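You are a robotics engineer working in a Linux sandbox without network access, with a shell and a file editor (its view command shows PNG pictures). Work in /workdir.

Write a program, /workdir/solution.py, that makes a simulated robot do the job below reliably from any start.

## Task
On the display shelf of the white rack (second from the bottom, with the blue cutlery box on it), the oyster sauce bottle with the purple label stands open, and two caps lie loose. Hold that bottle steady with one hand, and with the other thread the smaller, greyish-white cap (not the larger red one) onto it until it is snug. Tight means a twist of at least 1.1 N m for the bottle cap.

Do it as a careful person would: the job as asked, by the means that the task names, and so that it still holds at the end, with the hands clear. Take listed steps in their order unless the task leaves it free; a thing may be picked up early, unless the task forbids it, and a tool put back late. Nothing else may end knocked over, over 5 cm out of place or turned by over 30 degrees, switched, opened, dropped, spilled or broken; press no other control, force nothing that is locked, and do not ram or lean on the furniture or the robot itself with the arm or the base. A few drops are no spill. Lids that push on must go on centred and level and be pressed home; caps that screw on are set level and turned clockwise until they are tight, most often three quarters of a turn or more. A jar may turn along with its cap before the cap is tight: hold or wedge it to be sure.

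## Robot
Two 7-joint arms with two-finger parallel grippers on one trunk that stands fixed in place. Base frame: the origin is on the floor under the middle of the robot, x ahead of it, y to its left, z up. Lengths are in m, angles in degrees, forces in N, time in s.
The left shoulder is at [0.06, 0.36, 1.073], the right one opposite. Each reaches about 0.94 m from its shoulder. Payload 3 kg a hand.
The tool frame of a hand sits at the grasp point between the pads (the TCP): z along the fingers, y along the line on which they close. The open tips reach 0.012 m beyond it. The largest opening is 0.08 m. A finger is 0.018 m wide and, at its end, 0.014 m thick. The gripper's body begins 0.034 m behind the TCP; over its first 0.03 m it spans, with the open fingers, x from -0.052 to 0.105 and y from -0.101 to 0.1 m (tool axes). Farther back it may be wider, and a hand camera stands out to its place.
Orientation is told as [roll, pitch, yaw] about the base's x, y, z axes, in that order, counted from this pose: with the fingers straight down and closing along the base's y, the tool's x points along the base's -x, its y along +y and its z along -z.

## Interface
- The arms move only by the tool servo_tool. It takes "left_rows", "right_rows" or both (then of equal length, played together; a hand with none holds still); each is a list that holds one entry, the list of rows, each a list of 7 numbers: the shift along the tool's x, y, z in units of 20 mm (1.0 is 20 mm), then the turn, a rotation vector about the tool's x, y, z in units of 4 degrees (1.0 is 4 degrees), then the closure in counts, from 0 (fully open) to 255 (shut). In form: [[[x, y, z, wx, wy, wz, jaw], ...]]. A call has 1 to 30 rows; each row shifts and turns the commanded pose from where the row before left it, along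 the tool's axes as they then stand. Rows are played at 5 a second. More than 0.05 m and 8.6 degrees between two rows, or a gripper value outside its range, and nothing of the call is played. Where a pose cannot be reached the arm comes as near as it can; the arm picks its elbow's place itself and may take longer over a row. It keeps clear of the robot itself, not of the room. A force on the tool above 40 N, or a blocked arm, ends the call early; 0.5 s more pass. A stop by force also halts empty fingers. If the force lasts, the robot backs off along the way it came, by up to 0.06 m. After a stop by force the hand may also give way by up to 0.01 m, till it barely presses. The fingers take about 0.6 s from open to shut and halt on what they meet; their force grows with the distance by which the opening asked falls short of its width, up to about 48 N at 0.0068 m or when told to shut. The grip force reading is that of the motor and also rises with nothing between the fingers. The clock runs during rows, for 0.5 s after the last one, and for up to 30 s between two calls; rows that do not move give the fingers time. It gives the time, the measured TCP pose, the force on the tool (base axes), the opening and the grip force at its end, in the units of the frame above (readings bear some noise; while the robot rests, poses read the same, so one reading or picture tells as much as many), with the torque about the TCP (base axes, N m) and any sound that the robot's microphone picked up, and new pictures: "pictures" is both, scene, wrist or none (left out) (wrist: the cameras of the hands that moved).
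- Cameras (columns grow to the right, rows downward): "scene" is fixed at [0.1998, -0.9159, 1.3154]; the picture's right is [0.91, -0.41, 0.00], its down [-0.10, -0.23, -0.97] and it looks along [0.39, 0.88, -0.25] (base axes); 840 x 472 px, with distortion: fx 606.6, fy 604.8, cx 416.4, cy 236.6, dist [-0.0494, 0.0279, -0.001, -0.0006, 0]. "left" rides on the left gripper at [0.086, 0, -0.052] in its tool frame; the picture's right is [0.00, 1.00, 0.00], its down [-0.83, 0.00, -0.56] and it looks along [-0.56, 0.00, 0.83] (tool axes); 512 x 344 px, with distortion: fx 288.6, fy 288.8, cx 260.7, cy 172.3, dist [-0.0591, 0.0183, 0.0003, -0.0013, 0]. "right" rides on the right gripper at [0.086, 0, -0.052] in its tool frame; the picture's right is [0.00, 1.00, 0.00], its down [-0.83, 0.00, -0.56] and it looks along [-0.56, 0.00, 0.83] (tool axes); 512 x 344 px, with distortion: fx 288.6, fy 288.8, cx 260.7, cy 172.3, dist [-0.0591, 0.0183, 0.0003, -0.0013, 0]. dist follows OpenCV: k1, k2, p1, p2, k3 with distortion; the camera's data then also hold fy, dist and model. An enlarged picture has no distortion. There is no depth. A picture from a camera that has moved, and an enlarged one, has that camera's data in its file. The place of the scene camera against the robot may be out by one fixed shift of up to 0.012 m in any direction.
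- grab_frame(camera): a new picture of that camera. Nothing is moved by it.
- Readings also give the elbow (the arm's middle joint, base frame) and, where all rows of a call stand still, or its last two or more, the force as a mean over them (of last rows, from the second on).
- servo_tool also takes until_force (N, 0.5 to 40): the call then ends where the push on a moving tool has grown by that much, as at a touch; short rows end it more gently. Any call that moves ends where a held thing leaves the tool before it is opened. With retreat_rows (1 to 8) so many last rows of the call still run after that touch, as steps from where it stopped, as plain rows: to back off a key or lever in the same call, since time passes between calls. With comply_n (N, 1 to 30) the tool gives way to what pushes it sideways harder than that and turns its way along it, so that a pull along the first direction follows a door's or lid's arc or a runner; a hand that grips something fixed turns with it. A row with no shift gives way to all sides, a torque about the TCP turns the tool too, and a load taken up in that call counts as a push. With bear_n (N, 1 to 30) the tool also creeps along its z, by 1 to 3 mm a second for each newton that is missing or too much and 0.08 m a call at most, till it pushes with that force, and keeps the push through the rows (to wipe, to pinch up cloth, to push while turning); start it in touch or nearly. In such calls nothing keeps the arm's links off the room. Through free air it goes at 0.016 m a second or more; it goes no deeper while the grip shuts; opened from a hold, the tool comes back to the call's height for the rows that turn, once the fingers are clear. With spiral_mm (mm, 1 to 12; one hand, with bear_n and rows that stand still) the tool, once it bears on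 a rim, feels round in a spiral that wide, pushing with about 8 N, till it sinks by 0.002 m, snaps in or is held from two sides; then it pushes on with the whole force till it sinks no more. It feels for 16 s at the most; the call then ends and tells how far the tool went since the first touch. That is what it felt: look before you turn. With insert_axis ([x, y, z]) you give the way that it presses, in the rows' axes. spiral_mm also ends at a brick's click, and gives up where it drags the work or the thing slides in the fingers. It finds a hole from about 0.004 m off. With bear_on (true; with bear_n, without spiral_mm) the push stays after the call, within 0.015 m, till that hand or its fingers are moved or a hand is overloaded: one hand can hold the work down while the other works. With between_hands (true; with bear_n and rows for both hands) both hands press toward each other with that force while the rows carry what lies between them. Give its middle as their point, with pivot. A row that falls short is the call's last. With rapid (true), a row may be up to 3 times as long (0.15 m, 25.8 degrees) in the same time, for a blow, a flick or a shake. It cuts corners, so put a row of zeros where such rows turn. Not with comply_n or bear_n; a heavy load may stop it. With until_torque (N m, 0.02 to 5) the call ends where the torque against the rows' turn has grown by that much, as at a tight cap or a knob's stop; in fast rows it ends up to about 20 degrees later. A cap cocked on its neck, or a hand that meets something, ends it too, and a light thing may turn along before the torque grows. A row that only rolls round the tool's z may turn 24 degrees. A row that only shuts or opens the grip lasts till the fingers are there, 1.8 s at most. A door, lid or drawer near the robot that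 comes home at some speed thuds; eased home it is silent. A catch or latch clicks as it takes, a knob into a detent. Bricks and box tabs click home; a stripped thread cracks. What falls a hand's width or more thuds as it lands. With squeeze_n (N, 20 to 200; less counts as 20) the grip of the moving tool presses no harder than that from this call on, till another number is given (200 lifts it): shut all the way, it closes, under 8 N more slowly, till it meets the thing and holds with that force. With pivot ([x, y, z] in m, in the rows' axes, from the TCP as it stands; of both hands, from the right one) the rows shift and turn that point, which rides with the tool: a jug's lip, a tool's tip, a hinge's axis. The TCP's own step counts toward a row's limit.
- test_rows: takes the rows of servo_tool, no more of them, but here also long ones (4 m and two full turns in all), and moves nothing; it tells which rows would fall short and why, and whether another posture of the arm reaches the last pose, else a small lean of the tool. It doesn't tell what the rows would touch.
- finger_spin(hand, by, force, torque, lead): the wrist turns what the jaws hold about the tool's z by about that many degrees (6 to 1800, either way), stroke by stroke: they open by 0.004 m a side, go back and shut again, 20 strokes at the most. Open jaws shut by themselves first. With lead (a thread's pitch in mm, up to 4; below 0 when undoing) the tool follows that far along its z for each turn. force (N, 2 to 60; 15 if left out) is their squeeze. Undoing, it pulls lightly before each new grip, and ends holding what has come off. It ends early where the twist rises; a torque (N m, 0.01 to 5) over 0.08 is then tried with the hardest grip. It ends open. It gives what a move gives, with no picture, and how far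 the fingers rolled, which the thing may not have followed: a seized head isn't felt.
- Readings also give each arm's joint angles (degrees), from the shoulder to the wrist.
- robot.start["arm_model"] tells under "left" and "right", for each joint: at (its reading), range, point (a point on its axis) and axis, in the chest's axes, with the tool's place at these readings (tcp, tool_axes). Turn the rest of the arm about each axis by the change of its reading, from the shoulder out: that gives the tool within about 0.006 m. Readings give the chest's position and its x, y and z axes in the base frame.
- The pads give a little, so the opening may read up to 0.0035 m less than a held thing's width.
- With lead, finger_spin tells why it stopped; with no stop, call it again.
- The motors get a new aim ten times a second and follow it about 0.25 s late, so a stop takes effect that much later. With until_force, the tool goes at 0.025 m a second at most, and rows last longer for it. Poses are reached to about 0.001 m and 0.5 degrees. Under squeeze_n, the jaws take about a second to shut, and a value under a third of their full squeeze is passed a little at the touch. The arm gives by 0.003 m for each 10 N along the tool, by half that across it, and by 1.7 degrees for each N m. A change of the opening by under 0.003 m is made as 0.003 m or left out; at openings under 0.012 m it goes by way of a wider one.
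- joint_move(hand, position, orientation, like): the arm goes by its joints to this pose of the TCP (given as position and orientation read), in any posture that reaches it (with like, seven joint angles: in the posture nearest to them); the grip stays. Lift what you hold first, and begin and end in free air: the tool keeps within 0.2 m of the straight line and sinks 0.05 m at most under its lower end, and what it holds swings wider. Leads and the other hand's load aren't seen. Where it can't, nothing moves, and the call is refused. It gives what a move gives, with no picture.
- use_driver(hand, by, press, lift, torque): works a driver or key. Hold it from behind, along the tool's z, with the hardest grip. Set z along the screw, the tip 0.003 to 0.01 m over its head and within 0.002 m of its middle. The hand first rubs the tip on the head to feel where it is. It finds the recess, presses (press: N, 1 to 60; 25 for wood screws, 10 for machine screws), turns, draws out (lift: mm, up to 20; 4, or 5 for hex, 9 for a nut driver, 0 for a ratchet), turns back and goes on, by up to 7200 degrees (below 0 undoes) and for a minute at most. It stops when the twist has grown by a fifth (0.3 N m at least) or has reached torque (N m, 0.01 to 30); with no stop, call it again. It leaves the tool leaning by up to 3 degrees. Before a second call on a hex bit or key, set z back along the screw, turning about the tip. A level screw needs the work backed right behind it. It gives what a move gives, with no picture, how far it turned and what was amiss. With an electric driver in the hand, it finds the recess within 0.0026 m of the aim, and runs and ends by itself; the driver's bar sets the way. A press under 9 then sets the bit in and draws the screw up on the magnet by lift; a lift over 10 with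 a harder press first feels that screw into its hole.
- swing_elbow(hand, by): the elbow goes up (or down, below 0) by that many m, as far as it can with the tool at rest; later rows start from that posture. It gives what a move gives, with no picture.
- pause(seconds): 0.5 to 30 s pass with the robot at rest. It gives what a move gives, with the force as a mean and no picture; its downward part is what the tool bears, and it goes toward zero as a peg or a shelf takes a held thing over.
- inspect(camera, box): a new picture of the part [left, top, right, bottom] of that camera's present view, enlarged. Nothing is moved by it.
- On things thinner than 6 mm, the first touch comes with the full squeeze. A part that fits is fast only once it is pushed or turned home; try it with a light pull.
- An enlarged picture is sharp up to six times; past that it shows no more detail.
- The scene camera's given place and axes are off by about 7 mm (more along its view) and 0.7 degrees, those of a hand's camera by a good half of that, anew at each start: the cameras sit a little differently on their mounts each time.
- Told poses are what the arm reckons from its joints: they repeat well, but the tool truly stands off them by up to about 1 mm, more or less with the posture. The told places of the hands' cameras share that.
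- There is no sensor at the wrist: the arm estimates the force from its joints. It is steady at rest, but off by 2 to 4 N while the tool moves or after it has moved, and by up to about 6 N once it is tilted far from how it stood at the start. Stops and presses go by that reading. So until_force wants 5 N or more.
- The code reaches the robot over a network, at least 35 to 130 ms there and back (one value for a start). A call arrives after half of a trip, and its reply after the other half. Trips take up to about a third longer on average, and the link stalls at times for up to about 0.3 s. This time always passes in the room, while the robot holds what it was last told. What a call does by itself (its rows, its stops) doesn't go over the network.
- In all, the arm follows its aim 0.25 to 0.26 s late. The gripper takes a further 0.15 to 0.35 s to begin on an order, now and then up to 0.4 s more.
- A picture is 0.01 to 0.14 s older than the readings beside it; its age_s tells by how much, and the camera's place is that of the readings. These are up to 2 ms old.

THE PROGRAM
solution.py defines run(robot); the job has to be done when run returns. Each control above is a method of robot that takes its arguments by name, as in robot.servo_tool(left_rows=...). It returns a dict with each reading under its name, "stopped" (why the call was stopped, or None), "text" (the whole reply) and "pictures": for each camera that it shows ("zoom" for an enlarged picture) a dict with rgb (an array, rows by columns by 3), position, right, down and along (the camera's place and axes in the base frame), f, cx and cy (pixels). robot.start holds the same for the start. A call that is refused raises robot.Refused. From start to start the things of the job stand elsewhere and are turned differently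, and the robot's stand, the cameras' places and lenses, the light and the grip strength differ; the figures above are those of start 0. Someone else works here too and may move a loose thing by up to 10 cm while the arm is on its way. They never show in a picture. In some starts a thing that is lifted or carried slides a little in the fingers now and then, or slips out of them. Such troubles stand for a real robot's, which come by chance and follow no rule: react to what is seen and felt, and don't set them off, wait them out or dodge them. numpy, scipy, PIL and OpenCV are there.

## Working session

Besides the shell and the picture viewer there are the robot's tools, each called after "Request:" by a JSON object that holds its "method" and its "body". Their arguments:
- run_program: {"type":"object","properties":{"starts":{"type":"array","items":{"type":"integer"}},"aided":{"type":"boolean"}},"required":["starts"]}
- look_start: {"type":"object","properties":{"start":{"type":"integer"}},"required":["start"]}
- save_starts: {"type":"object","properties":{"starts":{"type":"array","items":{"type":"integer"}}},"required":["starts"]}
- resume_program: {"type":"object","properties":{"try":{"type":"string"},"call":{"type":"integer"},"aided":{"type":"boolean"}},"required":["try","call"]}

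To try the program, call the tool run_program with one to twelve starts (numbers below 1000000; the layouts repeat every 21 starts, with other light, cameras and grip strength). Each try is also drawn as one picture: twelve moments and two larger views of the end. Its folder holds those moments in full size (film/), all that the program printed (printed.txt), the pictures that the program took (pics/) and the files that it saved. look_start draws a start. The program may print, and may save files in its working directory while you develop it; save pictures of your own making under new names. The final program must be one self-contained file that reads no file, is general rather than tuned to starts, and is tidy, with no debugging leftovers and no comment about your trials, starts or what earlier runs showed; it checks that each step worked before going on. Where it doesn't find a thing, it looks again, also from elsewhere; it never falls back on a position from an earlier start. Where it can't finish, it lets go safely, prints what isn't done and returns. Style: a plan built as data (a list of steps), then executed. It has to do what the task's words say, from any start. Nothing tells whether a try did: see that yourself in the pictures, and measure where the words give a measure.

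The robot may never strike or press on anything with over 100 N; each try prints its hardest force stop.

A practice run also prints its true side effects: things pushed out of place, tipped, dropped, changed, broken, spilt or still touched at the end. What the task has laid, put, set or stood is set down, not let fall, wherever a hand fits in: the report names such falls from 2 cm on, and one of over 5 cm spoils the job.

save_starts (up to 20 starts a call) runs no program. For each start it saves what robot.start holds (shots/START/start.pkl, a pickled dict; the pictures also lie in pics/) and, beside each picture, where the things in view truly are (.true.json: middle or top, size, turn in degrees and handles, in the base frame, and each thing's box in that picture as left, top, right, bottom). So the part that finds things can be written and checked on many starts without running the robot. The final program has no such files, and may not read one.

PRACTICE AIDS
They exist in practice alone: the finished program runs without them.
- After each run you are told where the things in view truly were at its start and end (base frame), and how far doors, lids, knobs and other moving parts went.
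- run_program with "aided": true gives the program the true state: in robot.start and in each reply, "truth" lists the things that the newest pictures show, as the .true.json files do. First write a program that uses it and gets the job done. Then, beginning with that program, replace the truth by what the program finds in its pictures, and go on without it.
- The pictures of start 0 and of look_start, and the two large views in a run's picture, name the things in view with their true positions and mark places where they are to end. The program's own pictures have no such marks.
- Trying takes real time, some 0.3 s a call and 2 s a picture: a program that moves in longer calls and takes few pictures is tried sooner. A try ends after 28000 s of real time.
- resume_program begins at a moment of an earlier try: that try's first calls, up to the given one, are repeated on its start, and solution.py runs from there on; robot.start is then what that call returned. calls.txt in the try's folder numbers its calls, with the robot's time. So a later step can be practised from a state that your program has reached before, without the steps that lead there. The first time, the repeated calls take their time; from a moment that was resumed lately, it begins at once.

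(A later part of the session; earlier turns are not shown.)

```bash
cd /workdir && cat src/a_geom.py src/b_plan.py
```

```text
"""Screws the small grey cap onto the open oyster sauce bottle on the display shelf.

The shelf above leaves no room for an upright hand over the bottle. So one hand (the
worker) brings the bottle out by its neck and gives it to the other (the holder), which
holds it steady while the worker fetches the cap and screws it on. Then the worker takes
the bottle back and stands it where it stood.
"""
from types import SimpleNamespace

import cv2
import numpy as np
from scipy import ndimage, optimize
from scipy.spatial.transform import Rotation

# ---------------------------------------------------------------- sizes (m)
SHELF_Z = 0.800          # top of the display shelf
CEILING_Z = 1.186        # lower edge of the next shelf
BAY_WIDTH = 1.12         # between the front posts
BAY_DEPTH = 0.49
BOTTLE_RADIUS, BOTTLE_HEIGHT = 0.027, 0.181
NECK_GRIP = 0.170        # heights on the bottle at which the hands take it
BODY_GRIP = 0.060
CAP_RADIUS, CAP_HEIGHT = 0.019, 0.014
PAD_AHEAD = 0.003        # the middle of the pads lies this far beyond the TCP
FULL_GAP = 0.08

X, Y, UP = np.eye(3)
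OTHER = {"left": "right", "right": "left"}


class Trouble(Exception):
    """A step did not work and cannot be made good."""


# ---------------------------------------------------------------- poses
def turn(axis, degrees):
    """Rotation matrices about x, y or z (axis 0, 1 or 2) for an array of angles."""
    angle = np.radians(degrees)
    i, j = (axis + 1) % 3, (axis + 2) % 3
    out = np.zeros(np.shape(angle) + (3, 3))
    out[..., axis, axis] = 1
    out[..., i, i] = out[..., j, j] = np.cos(angle)
    out[..., j, i] = np.sin(angle)
    out[..., i, j] = -out[..., j, i]
    return out


def apply(rot, vec):
    return (rot @ np.asarray(vec, float)[..., None])[..., 0]


def transposed(rot):
    return np.swapaxes(rot, -1, -2)


def unit(vec):
    return vec / np.linalg.norm(vec, axis=-1, keepdims=True)


def wrap(degrees):
    return (degrees + 180) % 360 - 180


def rotvec(rot):
    return Rotation.from_matrix(rot.reshape(-1, 3, 3)).as_rotvec().reshape(rot.shape[:-1])


def from_rotvec(vec):
    return Rotation.from_rotvec(vec.reshape(-1, 3)).as_matrix().reshape(vec.shape + (3,))


def heading_of(yaw):
    return turn(2, yaw)[..., 0]


def bearing(vec):
    return np.degrees(np.arctan2(vec[..., 1], vec[..., 0]))


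def aimed(yaw, dip):
    """Tool axes with the fingers pointing along yaw and dip degrees down, camera on top."""
    return turn(2, yaw) @ turn(1, dip) @ np.array([[0.0, 0, 1], [0, -1, 0], [1, 0, 0]])


FINGERS_DOWN = np.diag([-1.0, 1, -1])


def axes_of(orientation):
    roll, pitch, yaw = orientation
    return turn(2, yaw) @ turn(1, pitch) @ turn(0, roll) @ FINGERS_DOWN


def orientation_of(axes):
    rot = axes @ FINGERS_DOWN
    yaw = bearing(rot[:, 0]) if np.hypot(rot[0, 0], rot[1, 0]) > 1e-6 else 0.0
    rest = turn(2, -yaw) @ rot
    roll, pitch = np.degrees([np.arctan2(-rest[1, 2], rest[1, 1]), np.arctan2(-rest[2, 0], rest[0, 0])])
    return [float(roll), float(pitch), float(yaw)]


def sweep(poses, step=0.02, swing=5.0):
    """Poses (place, axes) in small steps along straight legs; the first pose is left out."""
    out = []
    for (p0, r0), (p1, r1) in zip(poses, poses[1:]):
        spin = rotvec(transposed(r0) @ r1)
        size = max(np.linalg.norm(p1 - p0, axis=-1).max() / step,
                   np.degrees(np.linalg.norm(spin, axis=-1).max()) / swing)
        count = max(1, int(np.ceil(size)))
        out += [(p0 + (p1 - p0) * t, r0 @ from_rotvec(spin * t)) for t in np.arange(1, count + 1) / count]
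    return out


# ---------------------------------------------------------------- the arms
UPPER_ARM = np.array([0.0825, 0, 0.316])
FOREARM = np.array([-0.0825, 0, 0.384])
WRIST_OFFSET, HAND_LENGTH = 0.088, 0.207
STRAIGHT_ELBOW = np.degrees(np.arctan(0.0825 / 0.316) + np.arctan(0.0825 / 0.384))
LEVERS = np.array([1, 1, 1, 0.3, 0.3, 0.3])      # weighs the tool's turns against its shifts
SHUNNED = np.array([17.2] * 6 + [0])             # how far the servo tries to keep each joint from its stops

# Balls that cover the right arm, as link, x, y, z, radius. The left arm is its mirror image.
BALLS = np.array(
    [(1, 0, 0, 0, .07), (1, 0, .07, 0, .062), (1, 0, 0, .08, .062), (1, 0, 0, .16, .06),
     (2, -.0825, 0, -.09, .06), (2, -.04, .03, -.04, .06), (2, 0, .06, 0, .06),
     (3, 0, 0, 0, .058), (3, 0, -.06, 0, .06), (3, -.065, -.025, .04, .06), (3, -.0825, 0, .1, .06),
     (4, 0, 0, -.22, .06), (4, 0, .04, -.17, .05), (4, 0, .075, -.12, .038), (4, 0, .085, -.07, .042),
     (4, 0, .08, 0, .054), (4, 0, .03, 0, .054),
     (5, 0, 0, 0, .056), (5, -.045, 0, -.01, .05), (5, -.088, 0, -.04, .052), (5, -.088, 0, .02, .048),
     (6, 0, 0, -.135, .048), (6, 0, -.066, -.125, .028), (6, 0, .065, -.115, .022),
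     (6, .098, 0, -.069, .026), (6, .06, 0, -.09, .014), (6, -.036, 0, -.056, .021)]
    + [(6, 0, y, z, .026) for y in np.linspace(-.079, .079, 6) for z in (-.058, -.08)]
    + [(6, 0, y, z, .012) for z in (-.018, 0) for y in (-.05, .05)])
BALL_LINK, BALL_RADIUS = BALLS[:, 0].astype(int), BALLS[:, 4]
HAND_SLACK = np.where(BALL_LINK == 6, 0.008, 0.0)   # the hand's way is known better than the arm's
FRAME_SLACK = np.append(HAND_SLACK[:-2], [0.026] * 2)   # the fingertips come down to the shelf


class Arm:
    """Kinematics of one arm. Postures are arrays of seven joint readings in degrees."""

    def __init__(self, hand, start):
        model = start["arm_model"][hand]
        self.hand = hand
        self.mirror = 1 if hand == "right" else -1
        self.shoulder = np.array(start["chest position"]) + model["point"][0]
        self.low, self.high = np.array(model["range"]).T

    def links(self, q):
        """Origins and axes of the seven links; the last is the tool."""
        q = np.asarray(q, float)
        rots = []
        for k in range(7):
            joint = turn(1, q[..., k]) if k % 2 else turn(2, self.mirror * q[..., k])
            rots.append(rots[-1] @ joint if rots else joint)
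        elbow = self.shoulder + rots[2] @ UPPER_ARM
        wrist = elbow + rots[3] @ FOREARM
        tcp = wrist - WRIST_OFFSET * rots[5][..., 0] + HAND_LENGTH * rots[6][..., 2]
        shoulder = np.broadcast_to(self.shoulder, elbow.shape)
        return np.stack([shoulder, shoulder, elbow, elbow, wrist, wrist, tcp], -2), np.stack(rots, -3)

    def tool(self, q):
        origins, rots = self.links(q)
        return origins[..., 6, :], rots[..., 6, :, :]

    def balls(self, q):
        origins, rots = self.links(q)
        return origins[..., BALL_LINK, :] + apply(rots[..., BALL_LINK, :, :], BALLS[:, 1:4] * [1, self.mirror, 1])

    def postures(self, places, axes, spacing=10.0):
        """All postures for these tool poses, and for each the number of its pose."""
        last = np.arange(self.low[6] + 4, self.high[6], spacing)
        which = np.repeat(np.arange(len(places)), len(last))
        q7 = np.tile(last, len(places))
        r6 = axes[which] @ turn(2, -self.mirror * q7)
        wrist = places[which] - HAND_LENGTH * r6[..., 2] + WRIST_OFFSET * r6[..., 0]
        back = apply(transposed(r6), self.shoulder - wrist)
        a, b = np.linalg.norm(UPPER_ARM), np.linalg.norm(FOREARM)
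        found = []
        with np.errstate(invalid="ignore"):
            q4 = STRAIGHT_ELBOW + np.degrees(np.arccos(((back ** 2).sum(-1) - a * a - b * b) / (2 * a * b)))
            seen = -(turn(1, -q4) @ UPPER_ARM + FOREARM)
            spread = np.arccos(seen[:, 2] / np.hypot(back[:, 0], back[:, 2]))
            for wrist_side in (1, -1):
                q6 = wrap(np.degrees(np.arctan2(-back[:, 0], back[:, 2]) + wrist_side * spread) - 90) + 90
                q5 = wrap(np.where(seen[:, 0] < 0, 180, 0) - bearing(apply(turn(1, q6), back)))
                r3 = r6 @ turn(1, -q6) @ turn(2, -q5) @ turn(1, -q4)
                for side in (1, -1):
                    q1 = bearing(side * r3[:, :, 2])
                    q2 = side * np.degrees(np.arccos(r3[:, 2, 2]))
                    q3 = bearing(side * r3[:, 2, :] * [-1, 1, 1])
                    m = self.mirror
                    found.append(np.stack([m * q1, q2, m * q3, q4, m * q5, q6, q7], -1))
        q, which = np.concatenate(found), np.tile(which, 4)
        good = ((q > self.low) & (q < self.high)).all(-1)
        return q[good], which[good]

    def rates(self, q):
        """The tool's pose, and how it shifts and turns with each joint."""
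        origins, rots = self.links(q)
        tcp = origins[..., 6, :]
        pins = np.stack([rots[..., k, :, 1] if k % 2 else self.mirror * rots[..., k, :, 2] for k in range(7)], -2)
        levers = tcp[..., None, :] - origins[..., [0, 0, 0, 3, 4, 4, 6], :]
        return tcp, rots[..., 6, :, :], np.concatenate([np.cross(pins, levers), pins], -1)

    def self_motion(self, q):
        """The change of the joints, of length one, that leaves the tool at rest."""
        return np.linalg.svd(self.rates(q)[2])[0][..., -1]

    def follow(self, q, poses):
        """The postures that the servo goes through along these poses, and how sure that is (1 is sure).

        The servo moves the joints as little as it can, but swings the elbow to keep them off their stops.
        Near a singular posture it may take either of two branches.
        """
        q = np.array(q, float)
        trail, sure = [q], 9.0
        for place, axes in poses:
            q = np.clip(q, self.low + SHUNNED, self.high - SHUNNED)
            for _ in range(3):
                tcp, now, rates = self.rates(q)
                error = np.concatenate([place - tcp, rotvec(axes @ transposed(now))], -1)
                square = transposed(rates) @ rates + 1e-5 * np.eye(6)
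                q = q + np.clip(np.degrees(rates @ np.linalg.solve(square, error[..., None]))[..., 0], -30, 30)
            weakest = np.sqrt(np.linalg.eigvalsh(square * LEVERS * LEVERS[:, None])[..., 0])
            sure = np.minimum(sure, np.where(np.linalg.norm(error, axis=-1) < 0.002, weakest / 0.02 - 1, -1))
            trail.append(q)
        return np.stack(trail, -2), sure

    def leeway(self, q):
        """By how many degrees postures are clear of where the arm swings its elbow of itself."""
        return (np.minimum(q - self.low, self.high - q) - SHUNNED).min(-1)

    def ease(self, q):
        """How far postures are from joint stops and full stretch: 1 is ample, 0 is at the limit."""
        stops = np.minimum(q - self.low, self.high - q).min(-1)
        return np.minimum((stops - 3) / 12, (q[..., 3] - STRAIGHT_ELBOW) / 22)


# ---------------------------------------------------------------- the room
# Upright stacks of balls, as height and radius.
BOTTLE_BALLS = np.array([(.027, .03), (.06, .029), (.09, .028), (.12, .024), (.145, .021), (.168, .02)])
SHOULDER_BALLS = np.array([(0, .11), (-.12, .07), (-.24, .09)])   # the servo keeps the hands out of these
AMPLE = 0.04             # clearance that counts as ample
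LEAST = 0.2              # lowest score of a way that may be taken


def corner_distance(a, b):
    """Signed distance from the region where both a and b are below zero."""
    return np.hypot(np.maximum(a, 0), np.maximum(b, 0)) + np.minimum(np.maximum(a, b), 0)


def bottle_balls(foot):
    return np.asarray(foot)[..., None, :] + BOTTLE_BALLS[:, :1] * UP, BOTTLE_BALLS[:, 1]


def joined(*groups):
    return np.concatenate([g[0] for g in groups]), np.concatenate([g[1] for g in groups])


def apart(centres, radii, group):
    """Clearance between balls (any leading axes) and one group of balls."""
    others, sizes = group
    square = (centres ** 2).sum(-1)[..., None] + (others ** 2).sum(-1) - 2 * centres @ others.T
    return ((np.sqrt(np.maximum(square, 0)) - sizes).min(-1) - radii).min(-1)


class Rack:
    """The rack's frame: u runs into the shelf, v to the left from the inside of the left post."""

    CELL = 0.01
    GRID_LOW = np.array([-0.1, -BAY_WIDTH, SHELF_Z])
    GRID_SHAPE = (60, 112, 39)

    def __init__(self, yaw, front, left):
        self.yaw = yaw
        self.axes = turn(2, yaw)
        self.origin = self.axes @ [front, left, 0]
        self.clutter = np.ones(self.GRID_SHAPE)     # distance from the other things on the shelf
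        self.passage = np.ones(self.GRID_SHAPE[:2])   # room round a bottle that is carried low

    def local(self, points):
        return (points - self.origin) @ self.axes

    def world(self, points):
        return np.asarray(points, float) @ self.axes.T + self.origin

    def cells(self):
        return self.GRID_LOW + (np.stack(np.indices(self.GRID_SHAPE), -1) + 0.5) * self.CELL

    def fill(self, taken, cap):
        spots = self.cells()[:, :, 0]
        from_cap = np.linalg.norm((spots - self.local(cap))[..., :2], axis=-1) - CAP_RADIUS
        taken = taken & (from_cap > 0.014)[..., None]
        self.clutter = (ndimage.distance_transform_edt(~taken) - 0.5) * self.CELL
        self.passage = np.minimum.reduce([self.clutter.min(-1), from_cap, -spots[..., 1]]) - BOTTLE_RADIUS

    def sample(self, field, points):
        index = (self.local(points) - self.GRID_LOW) / self.CELL - 0.5
        return ndimage.map_coordinates(field, np.moveaxis(index, -1, 0)[:field.ndim], order=1, mode="nearest")

    def from_clutter(self, points):
        return self.sample(self.clutter, points)

    def way_out(self):
        """For each place on the shelf, how far the bottle has to go to leave it."""
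        cost = self.CELL * np.where(self.passage > 0.018, 1, np.where(self.passage > 0.008, 2, 12))
        goal = self.cells()[:, :, 0, 0] < OVER_EDGE - 0.03
        left = np.where(goal, 0, 9.0)
        for _ in range(sum(left.shape)):
            straight = ndimage.minimum_filter(left, footprint=[[0, 1, 0], [1, 0, 1], [0, 1, 0]]) + cost
            left = np.minimum.reduce([left, straight, ndimage.minimum_filter(left, 3) + 1.41 * cost])
        return left

    def from_frame(self, points):
        """Distance from the rack, taken as a wall with one open bay, and from the robot's stand."""
        u, v, z = np.moveaxis(self.local(points), -1, 0)
        inside = np.minimum.reduce([z - SHELF_Z, CEILING_Z - z, -v, v + BAY_WIDTH])
        x, y = points[..., 0], points[..., 1]
        return np.minimum.reduce([corner_distance(-u, inside), BAY_DEPTH - u,
                                  corner_distance(x - 0.21, z - 0.74), corner_distance(x + 0.04, np.abs(y) - 0.13)])


# ---------------------------------------------------------------- choosing the ways
STAND_OFF = 0.10         # a hand starts its straight run at the bottle from this far
OVER_EDGE = -0.04
LIFT = 0.015             # the bottle is carried just over the shelf
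HOVER = 0.062            # height of the TCP over the mouth while the hand looks at it
CAP_GRIP_Z = SHELF_Z + 0.0145
BATCH = 500              # postures are scored so many at a time
POSTURE_DOUBT = 5.0      # degrees by which the arm's own choice of posture may differ from the plan
SPARE = np.array([18, 45, 18, 18, 18, 25, 18])   # how far a winding route keeps from each joint's stops
< truncated lines 332-478 >
...": np.concatenate([ways[i].trail, trail[i, 1:]])}) for i in keep])

    def exits(self, hand, foot):
        """Ways to take the standing bottle by its neck and bring it upright over the shelf's edge."""
        arm, rack, rng = self.arms[hand], self.rack, self.rng
        yaw, dip = grid(bearing(foot - arm.shoulder) + np.arange(-36, 61, 6) * arm.mirror, [0, 10, 20, 30, 40])
        pose = neck_pose(foot, yaw, dip)
        q, which = self.options(hand, pose, 260, spacing=6.0)
        ways = [SimpleNamespace(score=1.2, home=foot, foot=foot, yaw=yaw[n], dip=dip[n], kind=i,
                                poses=[(pose[0][n], pose[1][n])], trail=q[i][None]) for i, n in enumerate(which)]
        for back in (0, 0.045):
            if ways:
                yaws = np.array([w.yaw for w in ways])
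                ways = self.extend(hand, ways, foot + LIFT * UP - back * heading_of(yaws), yaws, 200)
        to_go = rack.way_out()
        out = []
        for _ in range(10):
            out += [w for w in ways if rack.local(w.foot)[0] < OVER_EDGE]
            ways = [w for w in ways if rack.local(w.foot)[0] >= OVER_EDGE]
            if not ways:
                break
            ways = ways * (600 // len(ways))
            now = np.array([w.foot for w in ways])
            legs = heading_of(rng.uniform(0, 360, (len(now), 6))) * rng.uniform(0.05, 0.17, (len(now), 6, 1))
            tries = now[:, None] + legs
            left = rack.sample(to_go, tries)
            feet = tries[np.arange(len(now)), left.argmin(-1)]
            swing = np.linalg.norm(feet - now, axis=-1) * rng.uniform(-40, 300, len(now))
            ways = self.extend(hand, ways, feet, np.array([w.yaw for w in ways]) + arm.mirror * swing, 80,
                               left.min(-1))
        return sorted(out, key=lambda w: -min(w.score, 0.9) + 0.03 * len(w.poses))[:80]

    def carries(self, hand, exits, bench):
        """These ways, carried on till the bottle's foot is at the point bench, with the ways to and from them."""
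        arm = self.arms[hand]
        n, swing = grid(np.arange(len(exits)), np.arange(-50, 71, 20))
        yaws = bearing(bench - arm.shoulder) + arm.mirror * swing
        ways = self.extend(hand, [exits[i] for i in n], np.tile(bench, (len(n), 1)), yaws, 40)
        if not ways:
            return []
        end = np.array([w.poses[-1][0] for w in ways]), np.array([w.poses[-1][1] for w in ways])
        trail, scores = self.run(hand, [w.trail[-1] for w in ways], [end, backed(end, STAND_OFF)])
        for way, away, score in zip(ways, trail, scores):
            way.away, way.score = away, min(way.score, score)
        ways = sorted(ways, key=lambda w: -w.score)[:10]
        for way in ways:
            way.entry = self.retreat(hand, way.trail[0], way.poses[0], way.poses[3:])
        trips = [w.entry.poses[::-1] + w.poses + [backed(w.poses[-1], STAND_OFF)] for w in ways]
        scores = self.rehearse(hand, [w.entry.trail[-1] for w in ways] + [w.away[-1] for w in ways],
                               trips + [trip[::-1] for trip in trips])
        for way, score in zip(ways, scores.reshape(2, -1).min(0)):
            way.score = min(way.score, way.entry.score, score)
        return ways

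    def retreat(self, hand, q, grip, known):
        """The best way for the open hand from the standing bottle's neck to outside the rack.

        It goes straight back, or joins a known way out.
        """
        clear = backed(grip, STAND_OFF)
        first, near = self.run(hand, q, [grip, clear])
        depth = (self.rack.local(clear[0])[0] + 0.08) / np.cos(np.radians(bearing(grip[1][:, 2]) - self.rack.yaw))
        known = [pose for pose in known if (pose[0] - clear[0]) @ grip[1][:, 2] < 0.03]
        ways = []
        for poses in [[backed(clear, np.clip(depth, 0.04, 0.6))]] + [known[k:] for k in range(len(known))]:
            trail, score = self.run(hand, first[-1], [clear] + poses, bottle_balls(grip[0] * [1, 1, 0] + SHELF_Z * UP))
            ways.append(SimpleNamespace(score=min(score, near, 0.9), poses=[clear] + poses, trail=trail))
        return max(ways, key=lambda way: way.score - 0.03 * len(way.poses))

    def holds(self, hand, bench):
        """Ways for a level hand between the bottle's body at the bench and a place to wait, best first."""
        arm = self.arms[hand]
        yaw = bearing(bench - arm.shoulder) + arm.mirror * np.arange(10, 91, 10)
        axes = aimed(yaw, 0 * yaw) @ turn(2, 180)
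        place = bench + BODY_GRIP * UP - PAD_AHEAD * axes[..., 2]
        q, which = self.options(hand, (place, axes), 18)
        if not len(q):
            return []
        poses = [(place[which], axes[which]), backed((place[which], axes[which]), STAND_OFF)]
        trail, scores = self.run(hand, q, poses)
        ways = [SimpleNamespace(score=scores[i], poses=[(p[i], r[i]) for p, r in poses], trail=trail[i])
                for i in best_few(scores, 10, which)]
        return self.reversible(hand, ways)[:6]

    def screwing(self, hand, bench, avoid):
        """Postures for an upright hand over the mouth, with room to turn all round; best first."""
        yaw = np.arange(0, 360, 30.0)
        place = np.tile(bench + (BOTTLE_HEIGHT + HOVER) * UP, (len(yaw), 1))
        axes = aimed(yaw, 90 + 0 * yaw)
        q, which = self.options(hand, (place, axes), 24, avoid)
        if not len(q):
            return []
        trail, scores = self.run(hand, q, [(place[which], axes[which]), (place[which] - HOVER * UP, axes[which])], avoid)
        spun = np.repeat(trail[:, -1:], 12, 1)
        spun[..., 6] = np.linspace(-180, 90, 12)
        scores = np.minimum(scores, self.score(hand, spun, avoid).min(-1))
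        merit = np.minimum(scores, 1) * (1 - 0.002 * np.abs(q[:, 2]) - 0.001 * np.abs(q[:, 6] + 45))
        return [SimpleNamespace(score=scores[i], q=q[i]) for i in best_few(merit, 4)]

    def cap_ways(self, hand, cap, dips, avoid=None, quarters=(0,)):
        """Ways from the cap to outside the rack, best first; the hand may turn by quarters over the cap."""
        arm = self.arms[hand]
        toward = bearing(cap - arm.shoulder)
        yaw, dip = grid(toward + (np.arange(0, 360, 24) if min(dips) == 90 else np.arange(-40, 41, 10)), dips)
        place, axes = cap_pose(cap, aimed(yaw, dip))
        q, which = self.options(hand, (place, axes), 60, avoid, each=4)
        if not len(q):
            return []
        n, out_yaw, quarter = grid(np.arange(len(q)), [0, -20, 20, -40, 40], quarters)
        grip = place[which[n]], axes[which[n]]
        over = raised(grip, 0.035)
        way = heading_of(out_yaw + self.rack.yaw)
        outside = over[0] - way * ((self.rack.local(cap)[0] + 0.13) / (way @ self.rack.axes[:, 0]))[:, None], over[1]
        poses = [grip, over, outside, raised(outside, 0.08)]
        trail, scores = self.run(hand, q[n], poses, avoid)
        if any(quarters):
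            scores = np.minimum(scores, self.run(hand, q[n], [grip, (grip[0], grip[1] @ turn(2, quarter))], avoid)[1])
        scores = scores - 0.004 * (90 - dip[which[n]]) - 0.001 * np.abs(out_yaw)
        ways = [SimpleNamespace(score=scores[i], poses=[(p[i], r[i]) for p, r in poses], trail=trail[i], quarter=quarter[i])
                for i in best_few(scores, 12, n)]
        return self.reversible(hand, ways, avoid)[:4]

    def any_cap_ways(self, hand, cap, avoid=None):
        """Ways that centre the cap between the fingers; failing those, ways that can bring it nearer."""
        centring = self.cap_ways(hand, cap, [90], avoid, (-90, 90))
        if centring and centring[0].score > 0.4:
            return centring
        plain = self.cap_ways(hand, cap, [90], avoid) + self.cap_ways(hand, cap, [80, 70, 62], avoid)
        return sorted(plain, key=lambda way: -way.score)

    def cap_move(self, hand, q, grip, avoid):
        """The best place near the shelf's edge to which the held cap can go, to be centred there."""
        here = self.rack.local(grip[0])
        best, best_score = None, LEAST
        for u, v in zip(*grid([0.035, 0.07], here[1] + np.arange(-0.12, 0.13, 0.04))):
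            spot = self.rack.world([u, v, SHELF_Z])
            there = cap_pose(spot, grip[1])
            room = self.rack.from_clutter(np.linspace(grip[0], there[0], 12)).min() - CAP_RADIUS
            score = min(room / 0.03, self.run(hand, q, [grip, raised(grip, 0.02), raised(there, 0.02), there], avoid)[1])
            if score > best_score:
                score = min(score, max([way.score for way in self.cap_ways(hand, spot, [90], avoid, (-90, 90))], default=0))
            if score > best_score:
                best, best_score = spot, score
        return best

    def benches(self, holder):
        """Places in the air before the rack where the bottle's foot might be held."""
        x, y, z = grid(np.arange(0.30, 0.66, 0.05), np.arange(-0.3, 0.31, 0.1), [0.84, 0.92])
        points = np.stack([x, y, z], -1)
        u = self.rack.local(points)[:, 0]
        reach = [np.linalg.norm((points - self.arms[h].shoulder)[:, :2], axis=-1) for h in (holder, OTHER[holder])]
        cost = np.abs(u + 0.2) + np.abs(reach[0] - 0.55) + np.abs(reach[1] - 0.6) + 0.3 * (z - SHELF_Z)
        return [points[i] for i in np.argsort(cost) if u[i] < -0.125]

    def teamwork(self, foot, cap, best=None):
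        """Chooses the worker, the bench and the ways there, unless the best choice so far is as good."""
        workers = []
        for hand in self.arms:
            caps = self.any_cap_ways(hand, cap)
            exits = self.exits(hand, foot) if caps else []
            if exits:
                ease = min(max(w.score for w in exits), caps[0].score, 1.0)
                workers.append((ease + 0.2 * (caps[0].quarter != 0), hand, exits, ease))
        for _, hand, exits, ease in sorted(workers, key=lambda w: -w[0]):
            for tried, bench in enumerate(self.benches(OTHER[hand])[:30]):
                if best and best.score > min(0.75 - 0.015 * tried, 0.85 * ease):
                    break
                team = self.team_at(hand, exits, cap, bench, best.score if best else LEAST)
                best = team or best
        return best

    def team_at(self, worker, exits, cap, bench, to_beat):
        holder = OTHER[worker]
        holds = [h for h in self.holds(holder, bench) if h.score > to_beat]
        carries = [c for c in self.carries(worker, exits, bench) if c.score > to_beat] if holds else []
        pairs = []
        for carry in carries:
            feet = np.array([place for place, _ in sweep(carry.poses)]) - NECK_GRIP * UP
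            moving = self.body(worker, np.concatenate([carry.trail, carry.entry.trail]))
            for hold in holds:
                waiting, holding = self.body(holder, hold.trail[-1]), self.body(holder, hold.trail[0])
                room = min(apart(*moving, waiting).min(), apart(*bottle_balls(feet), waiting).min(),
                           apart(*self.body(holder, hold.trail), self.body(worker, carry.trail[-1])).min(),
                           apart(*self.body(worker, carry.away), holding).min())
                pairs.append((min(hold.score, carry.score, room / AMPLE), hold, carry))
        tried, best = [], None
        for score, hold, carry in sorted(pairs, key=lambda p: -p[0]):
            if score <= to_beat or len(tried) == 3 or any(hold is h for h in tried):
                continue
            tried.append(hold)
            holding = self.body(holder, hold.trail[0])
            screws = [screw for screw in self.screwing(worker, bench, holding) if screw.score > to_beat]
            caps = self.any_cap_ways(worker, cap, joined(holding, bottle_balls(bench))) if screws else []
            if caps and caps[0].score > to_beat:
                to_beat = min(score, screws[0].score, caps[0].score)
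                best = SimpleNamespace(score=to_beat, worker=worker, holder=holder, bench=bench, hold=hold, carry=carry)
        return best

    def route(self, hand, start, goal, avoid, winding=True):
        """Postures from start to goal with straight, clear legs in joint space between them, or None."""
        arm = self.arms[hand]
        ends = np.array([start, goal])

        def rated(q):
            return np.minimum(self.score(hand, q, avoid), 0.75 + arm.leeway(q) / 12)

        def clear(a, b):
            q = np.linspace(a, b, int(np.abs(b - a).max() / 4) + 2)
            need = np.minimum((at_ends + np.abs(q[:, None] - ends).max(-1) / 80).min(-1), 0.75)
            return (rated(q) >= need).all()

        at_ends = rated(ends) - 0.1
        if self.score(hand, goal, avoid) < 0.1:
            return None
        if clear(start, goal):
            return [start, goal]
        vias = start + (goal - start) * self.rng.random((900, 7)) + self.rng.normal(0, np.linspace(5, 40, 900), (7, 900)).T
        vias = vias[rated(vias) > 0.9]
        lengths = np.linalg.norm(arm.balls(vias)[:, None] - arm.balls(ends), axis=-1).mean(-1).sum(-1)
        for via in vias[np.argsort(lengths + 0.01 * np.maximum(np.abs(vias[:, 1]) - 45, 0))[:250]]:
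            if clear(start, via) and clear(via, goal):
                return [start, via, goal]
        path = self.winding_route(arm, start, goal, clear) if winding else None
        return path and self.drawn_taut(path, clear)

    def winding_route(self, arm, start, goal, clear):
        """Grows trees of clear legs from both ends till they meet."""
        trees = [[[start]], [[goal]]]
        for attempt in range(4000):
            mine, theirs = trees[attempt % 2], trees[1 - attempt % 2]
            spare = np.maximum(SPARE - attempt / 40, 18)
            aim = start + (goal - start) * self.rng.random(7) + self.rng.normal(0, 15 + attempt / 30, 7)
            aim = np.clip(aim, arm.low + spare, arm.high - spare)
            near = min(mine, key=lambda branch: np.abs(branch[-1] - aim).sum())
            new = near[-1] + (aim - near[-1]) * 40 / max(40, np.abs(aim - near[-1]).max())
            if clear(near[-1], new):
                mine.append(near + [new])
                meet = min(theirs, key=lambda branch: np.abs(branch[-1] - new).sum())
                if clear(new, meet[-1]):
                    return (mine[-1] + meet[::-1])[::-1 if attempt % 2 else 1]
        return None

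    def drawn_taut(self, path, clear):
        """The path with its corners cut and its needless postures left out."""
        for _ in range(300):
            cut = np.sort(self.rng.uniform(0, len(path) - 1, 2))
            first, last = cut.astype(int)
            ends = [path[k] + share * (path[k + 1] - path[k]) for k, share in zip((first, last), cut % 1)]
            if first < last and clear(*ends):
                path = path[:first + 1] + ends + path[last + 1:]
        short = path[:1]
        while len(path) > 1:
            path = path[next(k for k in range(len(path) - 1, 0, -1) if k == 1 or clear(path[0], path[k])):]
            short.append(path[0])
        return short
```

```bash
cd /workdir && sed -n 1,160p src/b_plan.py
```

```text
# ---------------------------------------------------------------- the room
# Upright stacks of balls, as height and radius.
BOTTLE_BALLS = np.array([(.027, .03), (.06, .029), (.09, .028), (.12, .024), (.145, .021), (.168, .02)])
SHOULDER_BALLS = np.array([(0, .11), (-.12, .07), (-.24, .09)])   # the servo keeps the hands out of these
AMPLE = 0.04             # clearance that counts as ample
LEAST = 0.2              # lowest score of a way that may be taken


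def corner_distance(a, b):
    """Signed distance from the region where both a and b are below zero."""
    return np.hypot(np.maximum(a, 0), np.maximum(b, 0)) + np.minimum(np.maximum(a, b), 0)


def bottle_balls(foot):
    return np.asarray(foot)[..., None, :] + BOTTLE_BALLS[:, :1] * UP, BOTTLE_BALLS[:, 1]


def joined(*groups):
    return np.concatenate([g[0] for g in groups]), np.concatenate([g[1] for g in groups])


def apart(centres, radii, group):
    """Clearance between balls (any leading axes) and one group of balls."""
    others, sizes = group
    square = (centres ** 2).sum(-1)[..., None] + (others ** 2).sum(-1) - 2 * centres @ others.T
    return ((np.sqrt(np.maximum(square, 0)) - sizes).min(-1) - radii).min(-1)


class Rack:
    """The rack's frame: u runs into the shelf, v to the left from the inside of the left post."""

    CELL = 0.01
    GRID_LOW = np.array([-0.1, -BAY_WIDTH, SHELF_Z])
    GRID_SHAPE = (60, 112, 39)

    def __init__(self, yaw, front, left):
        self.yaw = yaw
        self.axes = turn(2, yaw)
        self.origin = self.axes @ [front, left, 0]
        self.clutter = np.ones(self.GRID_SHAPE)     # distance from the other things on the shelf
        self.passage = np.ones(self.GRID_SHAPE[:2])   # room round a bottle that is carried low

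    def local(self, points):
        return (points - self.origin) @ self.axes

    def world(self, points):
        return np.asarray(points, float) @ self.axes.T + self.origin

    def cells(self):
        return self.GRID_LOW + (np.stack(np.indices(self.GRID_SHAPE), -1) + 0.5) * self.CELL

    def fill(self, taken, cap):
        spots = self.cells()[:, :, 0]
        from_cap = np.linalg.norm((spots - self.local(cap))[..., :2], axis=-1) - CAP_RADIUS
        taken = taken & (from_cap > 0.014)[..., None]
        self.clutter = (ndimage.distance_transform_edt(~taken) - 0.5) * self.CELL
        self.passage = np.minimum.reduce([self.clutter.min(-1), from_cap, -spots[..., 1]]) - BOTTLE_RADIUS

    def sample(self, field, points):
        index = (self.local(points) - self.GRID_LOW) / self.CELL - 0.5
        return ndimage.map_coordinates(field, np.moveaxis(index, -1, 0)[:field.ndim], order=1, mode="nearest")

    def from_clutter(self, points):
        return self.sample(self.clutter, points)

    def way_out(self):
        """For each place on the shelf, how far the bottle has to go to leave it."""
        cost = self.CELL * np.where(self.passage > 0.018, 1, np.where(self.passage > 0.008, 2, 12))
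        goal = self.cells()[:, :, 0, 0] < OVER_EDGE - 0.03
        left = np.where(goal, 0, 9.0)
        for _ in range(sum(left.shape)):
            straight = ndimage.minimum_filter(left, footprint=[[0, 1, 0], [1, 0, 1], [0, 1, 0]]) + cost
            left = np.minimum.reduce([left, straight, ndimage.minimum_filter(left, 3) + 1.41 * cost])
        return left

    def from_frame(self, points):
        """Distance from the rack, taken as a wall with one open bay, and from the robot's stand."""
        u, v, z = np.moveaxis(self.local(points), -1, 0)
        inside = np.minimum.reduce([z - SHELF_Z, CEILING_Z - z, -v, v + BAY_WIDTH])
        x, y = points[..., 0], points[..., 1]
        return np.minimum.reduce([corner_distance(-u, inside), BAY_DEPTH - u,
                                  corner_distance(x - 0.21, z - 0.74), corner_distance(x + 0.04, np.abs(y) - 0.13)])


# ---------------------------------------------------------------- choosing the ways
STAND_OFF = 0.10         # a hand starts its straight run at the bottle from this far
OVER_EDGE = -0.04
LIFT = 0.015             # the bottle is carried just over the shelf
HOVER = 0.062            # height of the TCP over the mouth while the hand looks at it
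CAP_GRIP_Z = SHELF_Z + 0.0145
BATCH = 500              # postures are scored so many at a time
POSTURE_DOUBT = 5.0      # degrees by which the arm's own choice of posture may differ from the plan
SPARE = np.array([18, 45, 18, 18, 18, 25, 18])   # how far a winding route keeps from each joint's stops


def neck_pose(foot, yaw, dip):
    axes = aimed(yaw, dip)
    return foot + NECK_GRIP * UP - PAD_AHEAD * axes[..., 2], axes


def cap_pose(cap, axes):
    return (cap - PAD_AHEAD * axes[..., 2]) * [1, 1, 0] + CAP_GRIP_Z * UP, axes


def backed(pose, by):
    """The pose drawn back level, against the way that its fingers point."""
    place, axes = pose
    return place - by * unit(axes[..., 2] * [1, 1, 0]), axes


def raised(pose, by):
    return pose[0] + np.asarray(by)[..., None] * UP, pose[1]


def best_few(scores, count, kinds=None, each=2):
    """The numbers of the best usable entries, only a few of each kind."""
    chosen, used = [], {}
    for i in np.argsort(-scores):
        if scores[i] < LEAST or len(chosen) == count:
            break
        kind = i if kinds is None else kinds[i]
        if used.get(kind, 0) < each:
            used[kind] = used.get(kind, 0) + 1
            chosen.append(i)
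    return np.array(chosen, int)


def grid(*values):
    return [g.ravel() for g in np.meshgrid(*values, indexing="ij")]


class Planner:
    """Finds postures and ways that keep clear of the rack, the things on it and the other arm."""

    def __init__(self, arms, rack):
        self.arms, self.rack = arms, rack
        self.trunk = joined(*[(arm.shoulder + SHOULDER_BALLS[:, :1] * UP, SHOULDER_BALLS[:, 1]) for arm in arms.values()])
        self.rng = np.random.default_rng(0)

    def body(self, hand, q):
        return self.arms[hand].balls(q), BALL_RADIUS

    def score(self, hand, q, avoid=None):
        """Scores of postures: 1 and more is ample room all round, 0 is touching or at a stop."""
        arm, q = self.arms[hand], np.asarray(q)
        if q[..., 0].size > 2 * BATCH:
            batches = np.array_split(q.reshape(-1, 7), q[..., 0].size // BATCH)
            return np.concatenate([self.score(hand, batch, avoid) for batch in batches]).reshape(q.shape[:-1])
        centres = arm.balls(q)
        room = np.minimum(self.rack.from_frame(centres) + FRAME_SLACK, self.rack.from_clutter(centres) + HAND_SLACK)
        room = (room - BALL_RADIUS)[..., 4:].min(-1)
        if avoid is not None:
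            room = np.minimum(room, apart(centres, BALL_RADIUS, avoid))
        room = np.minimum(room, apart(centres[..., 15:, :], BALL_RADIUS[15:], self.trunk))
        return np.minimum(room / AMPLE, arm.ease(q))

    def play(self, hand, q, rows, avoid=None):
        """Follows small steps from postures q; gives the postures on the way and the way's score."""
```

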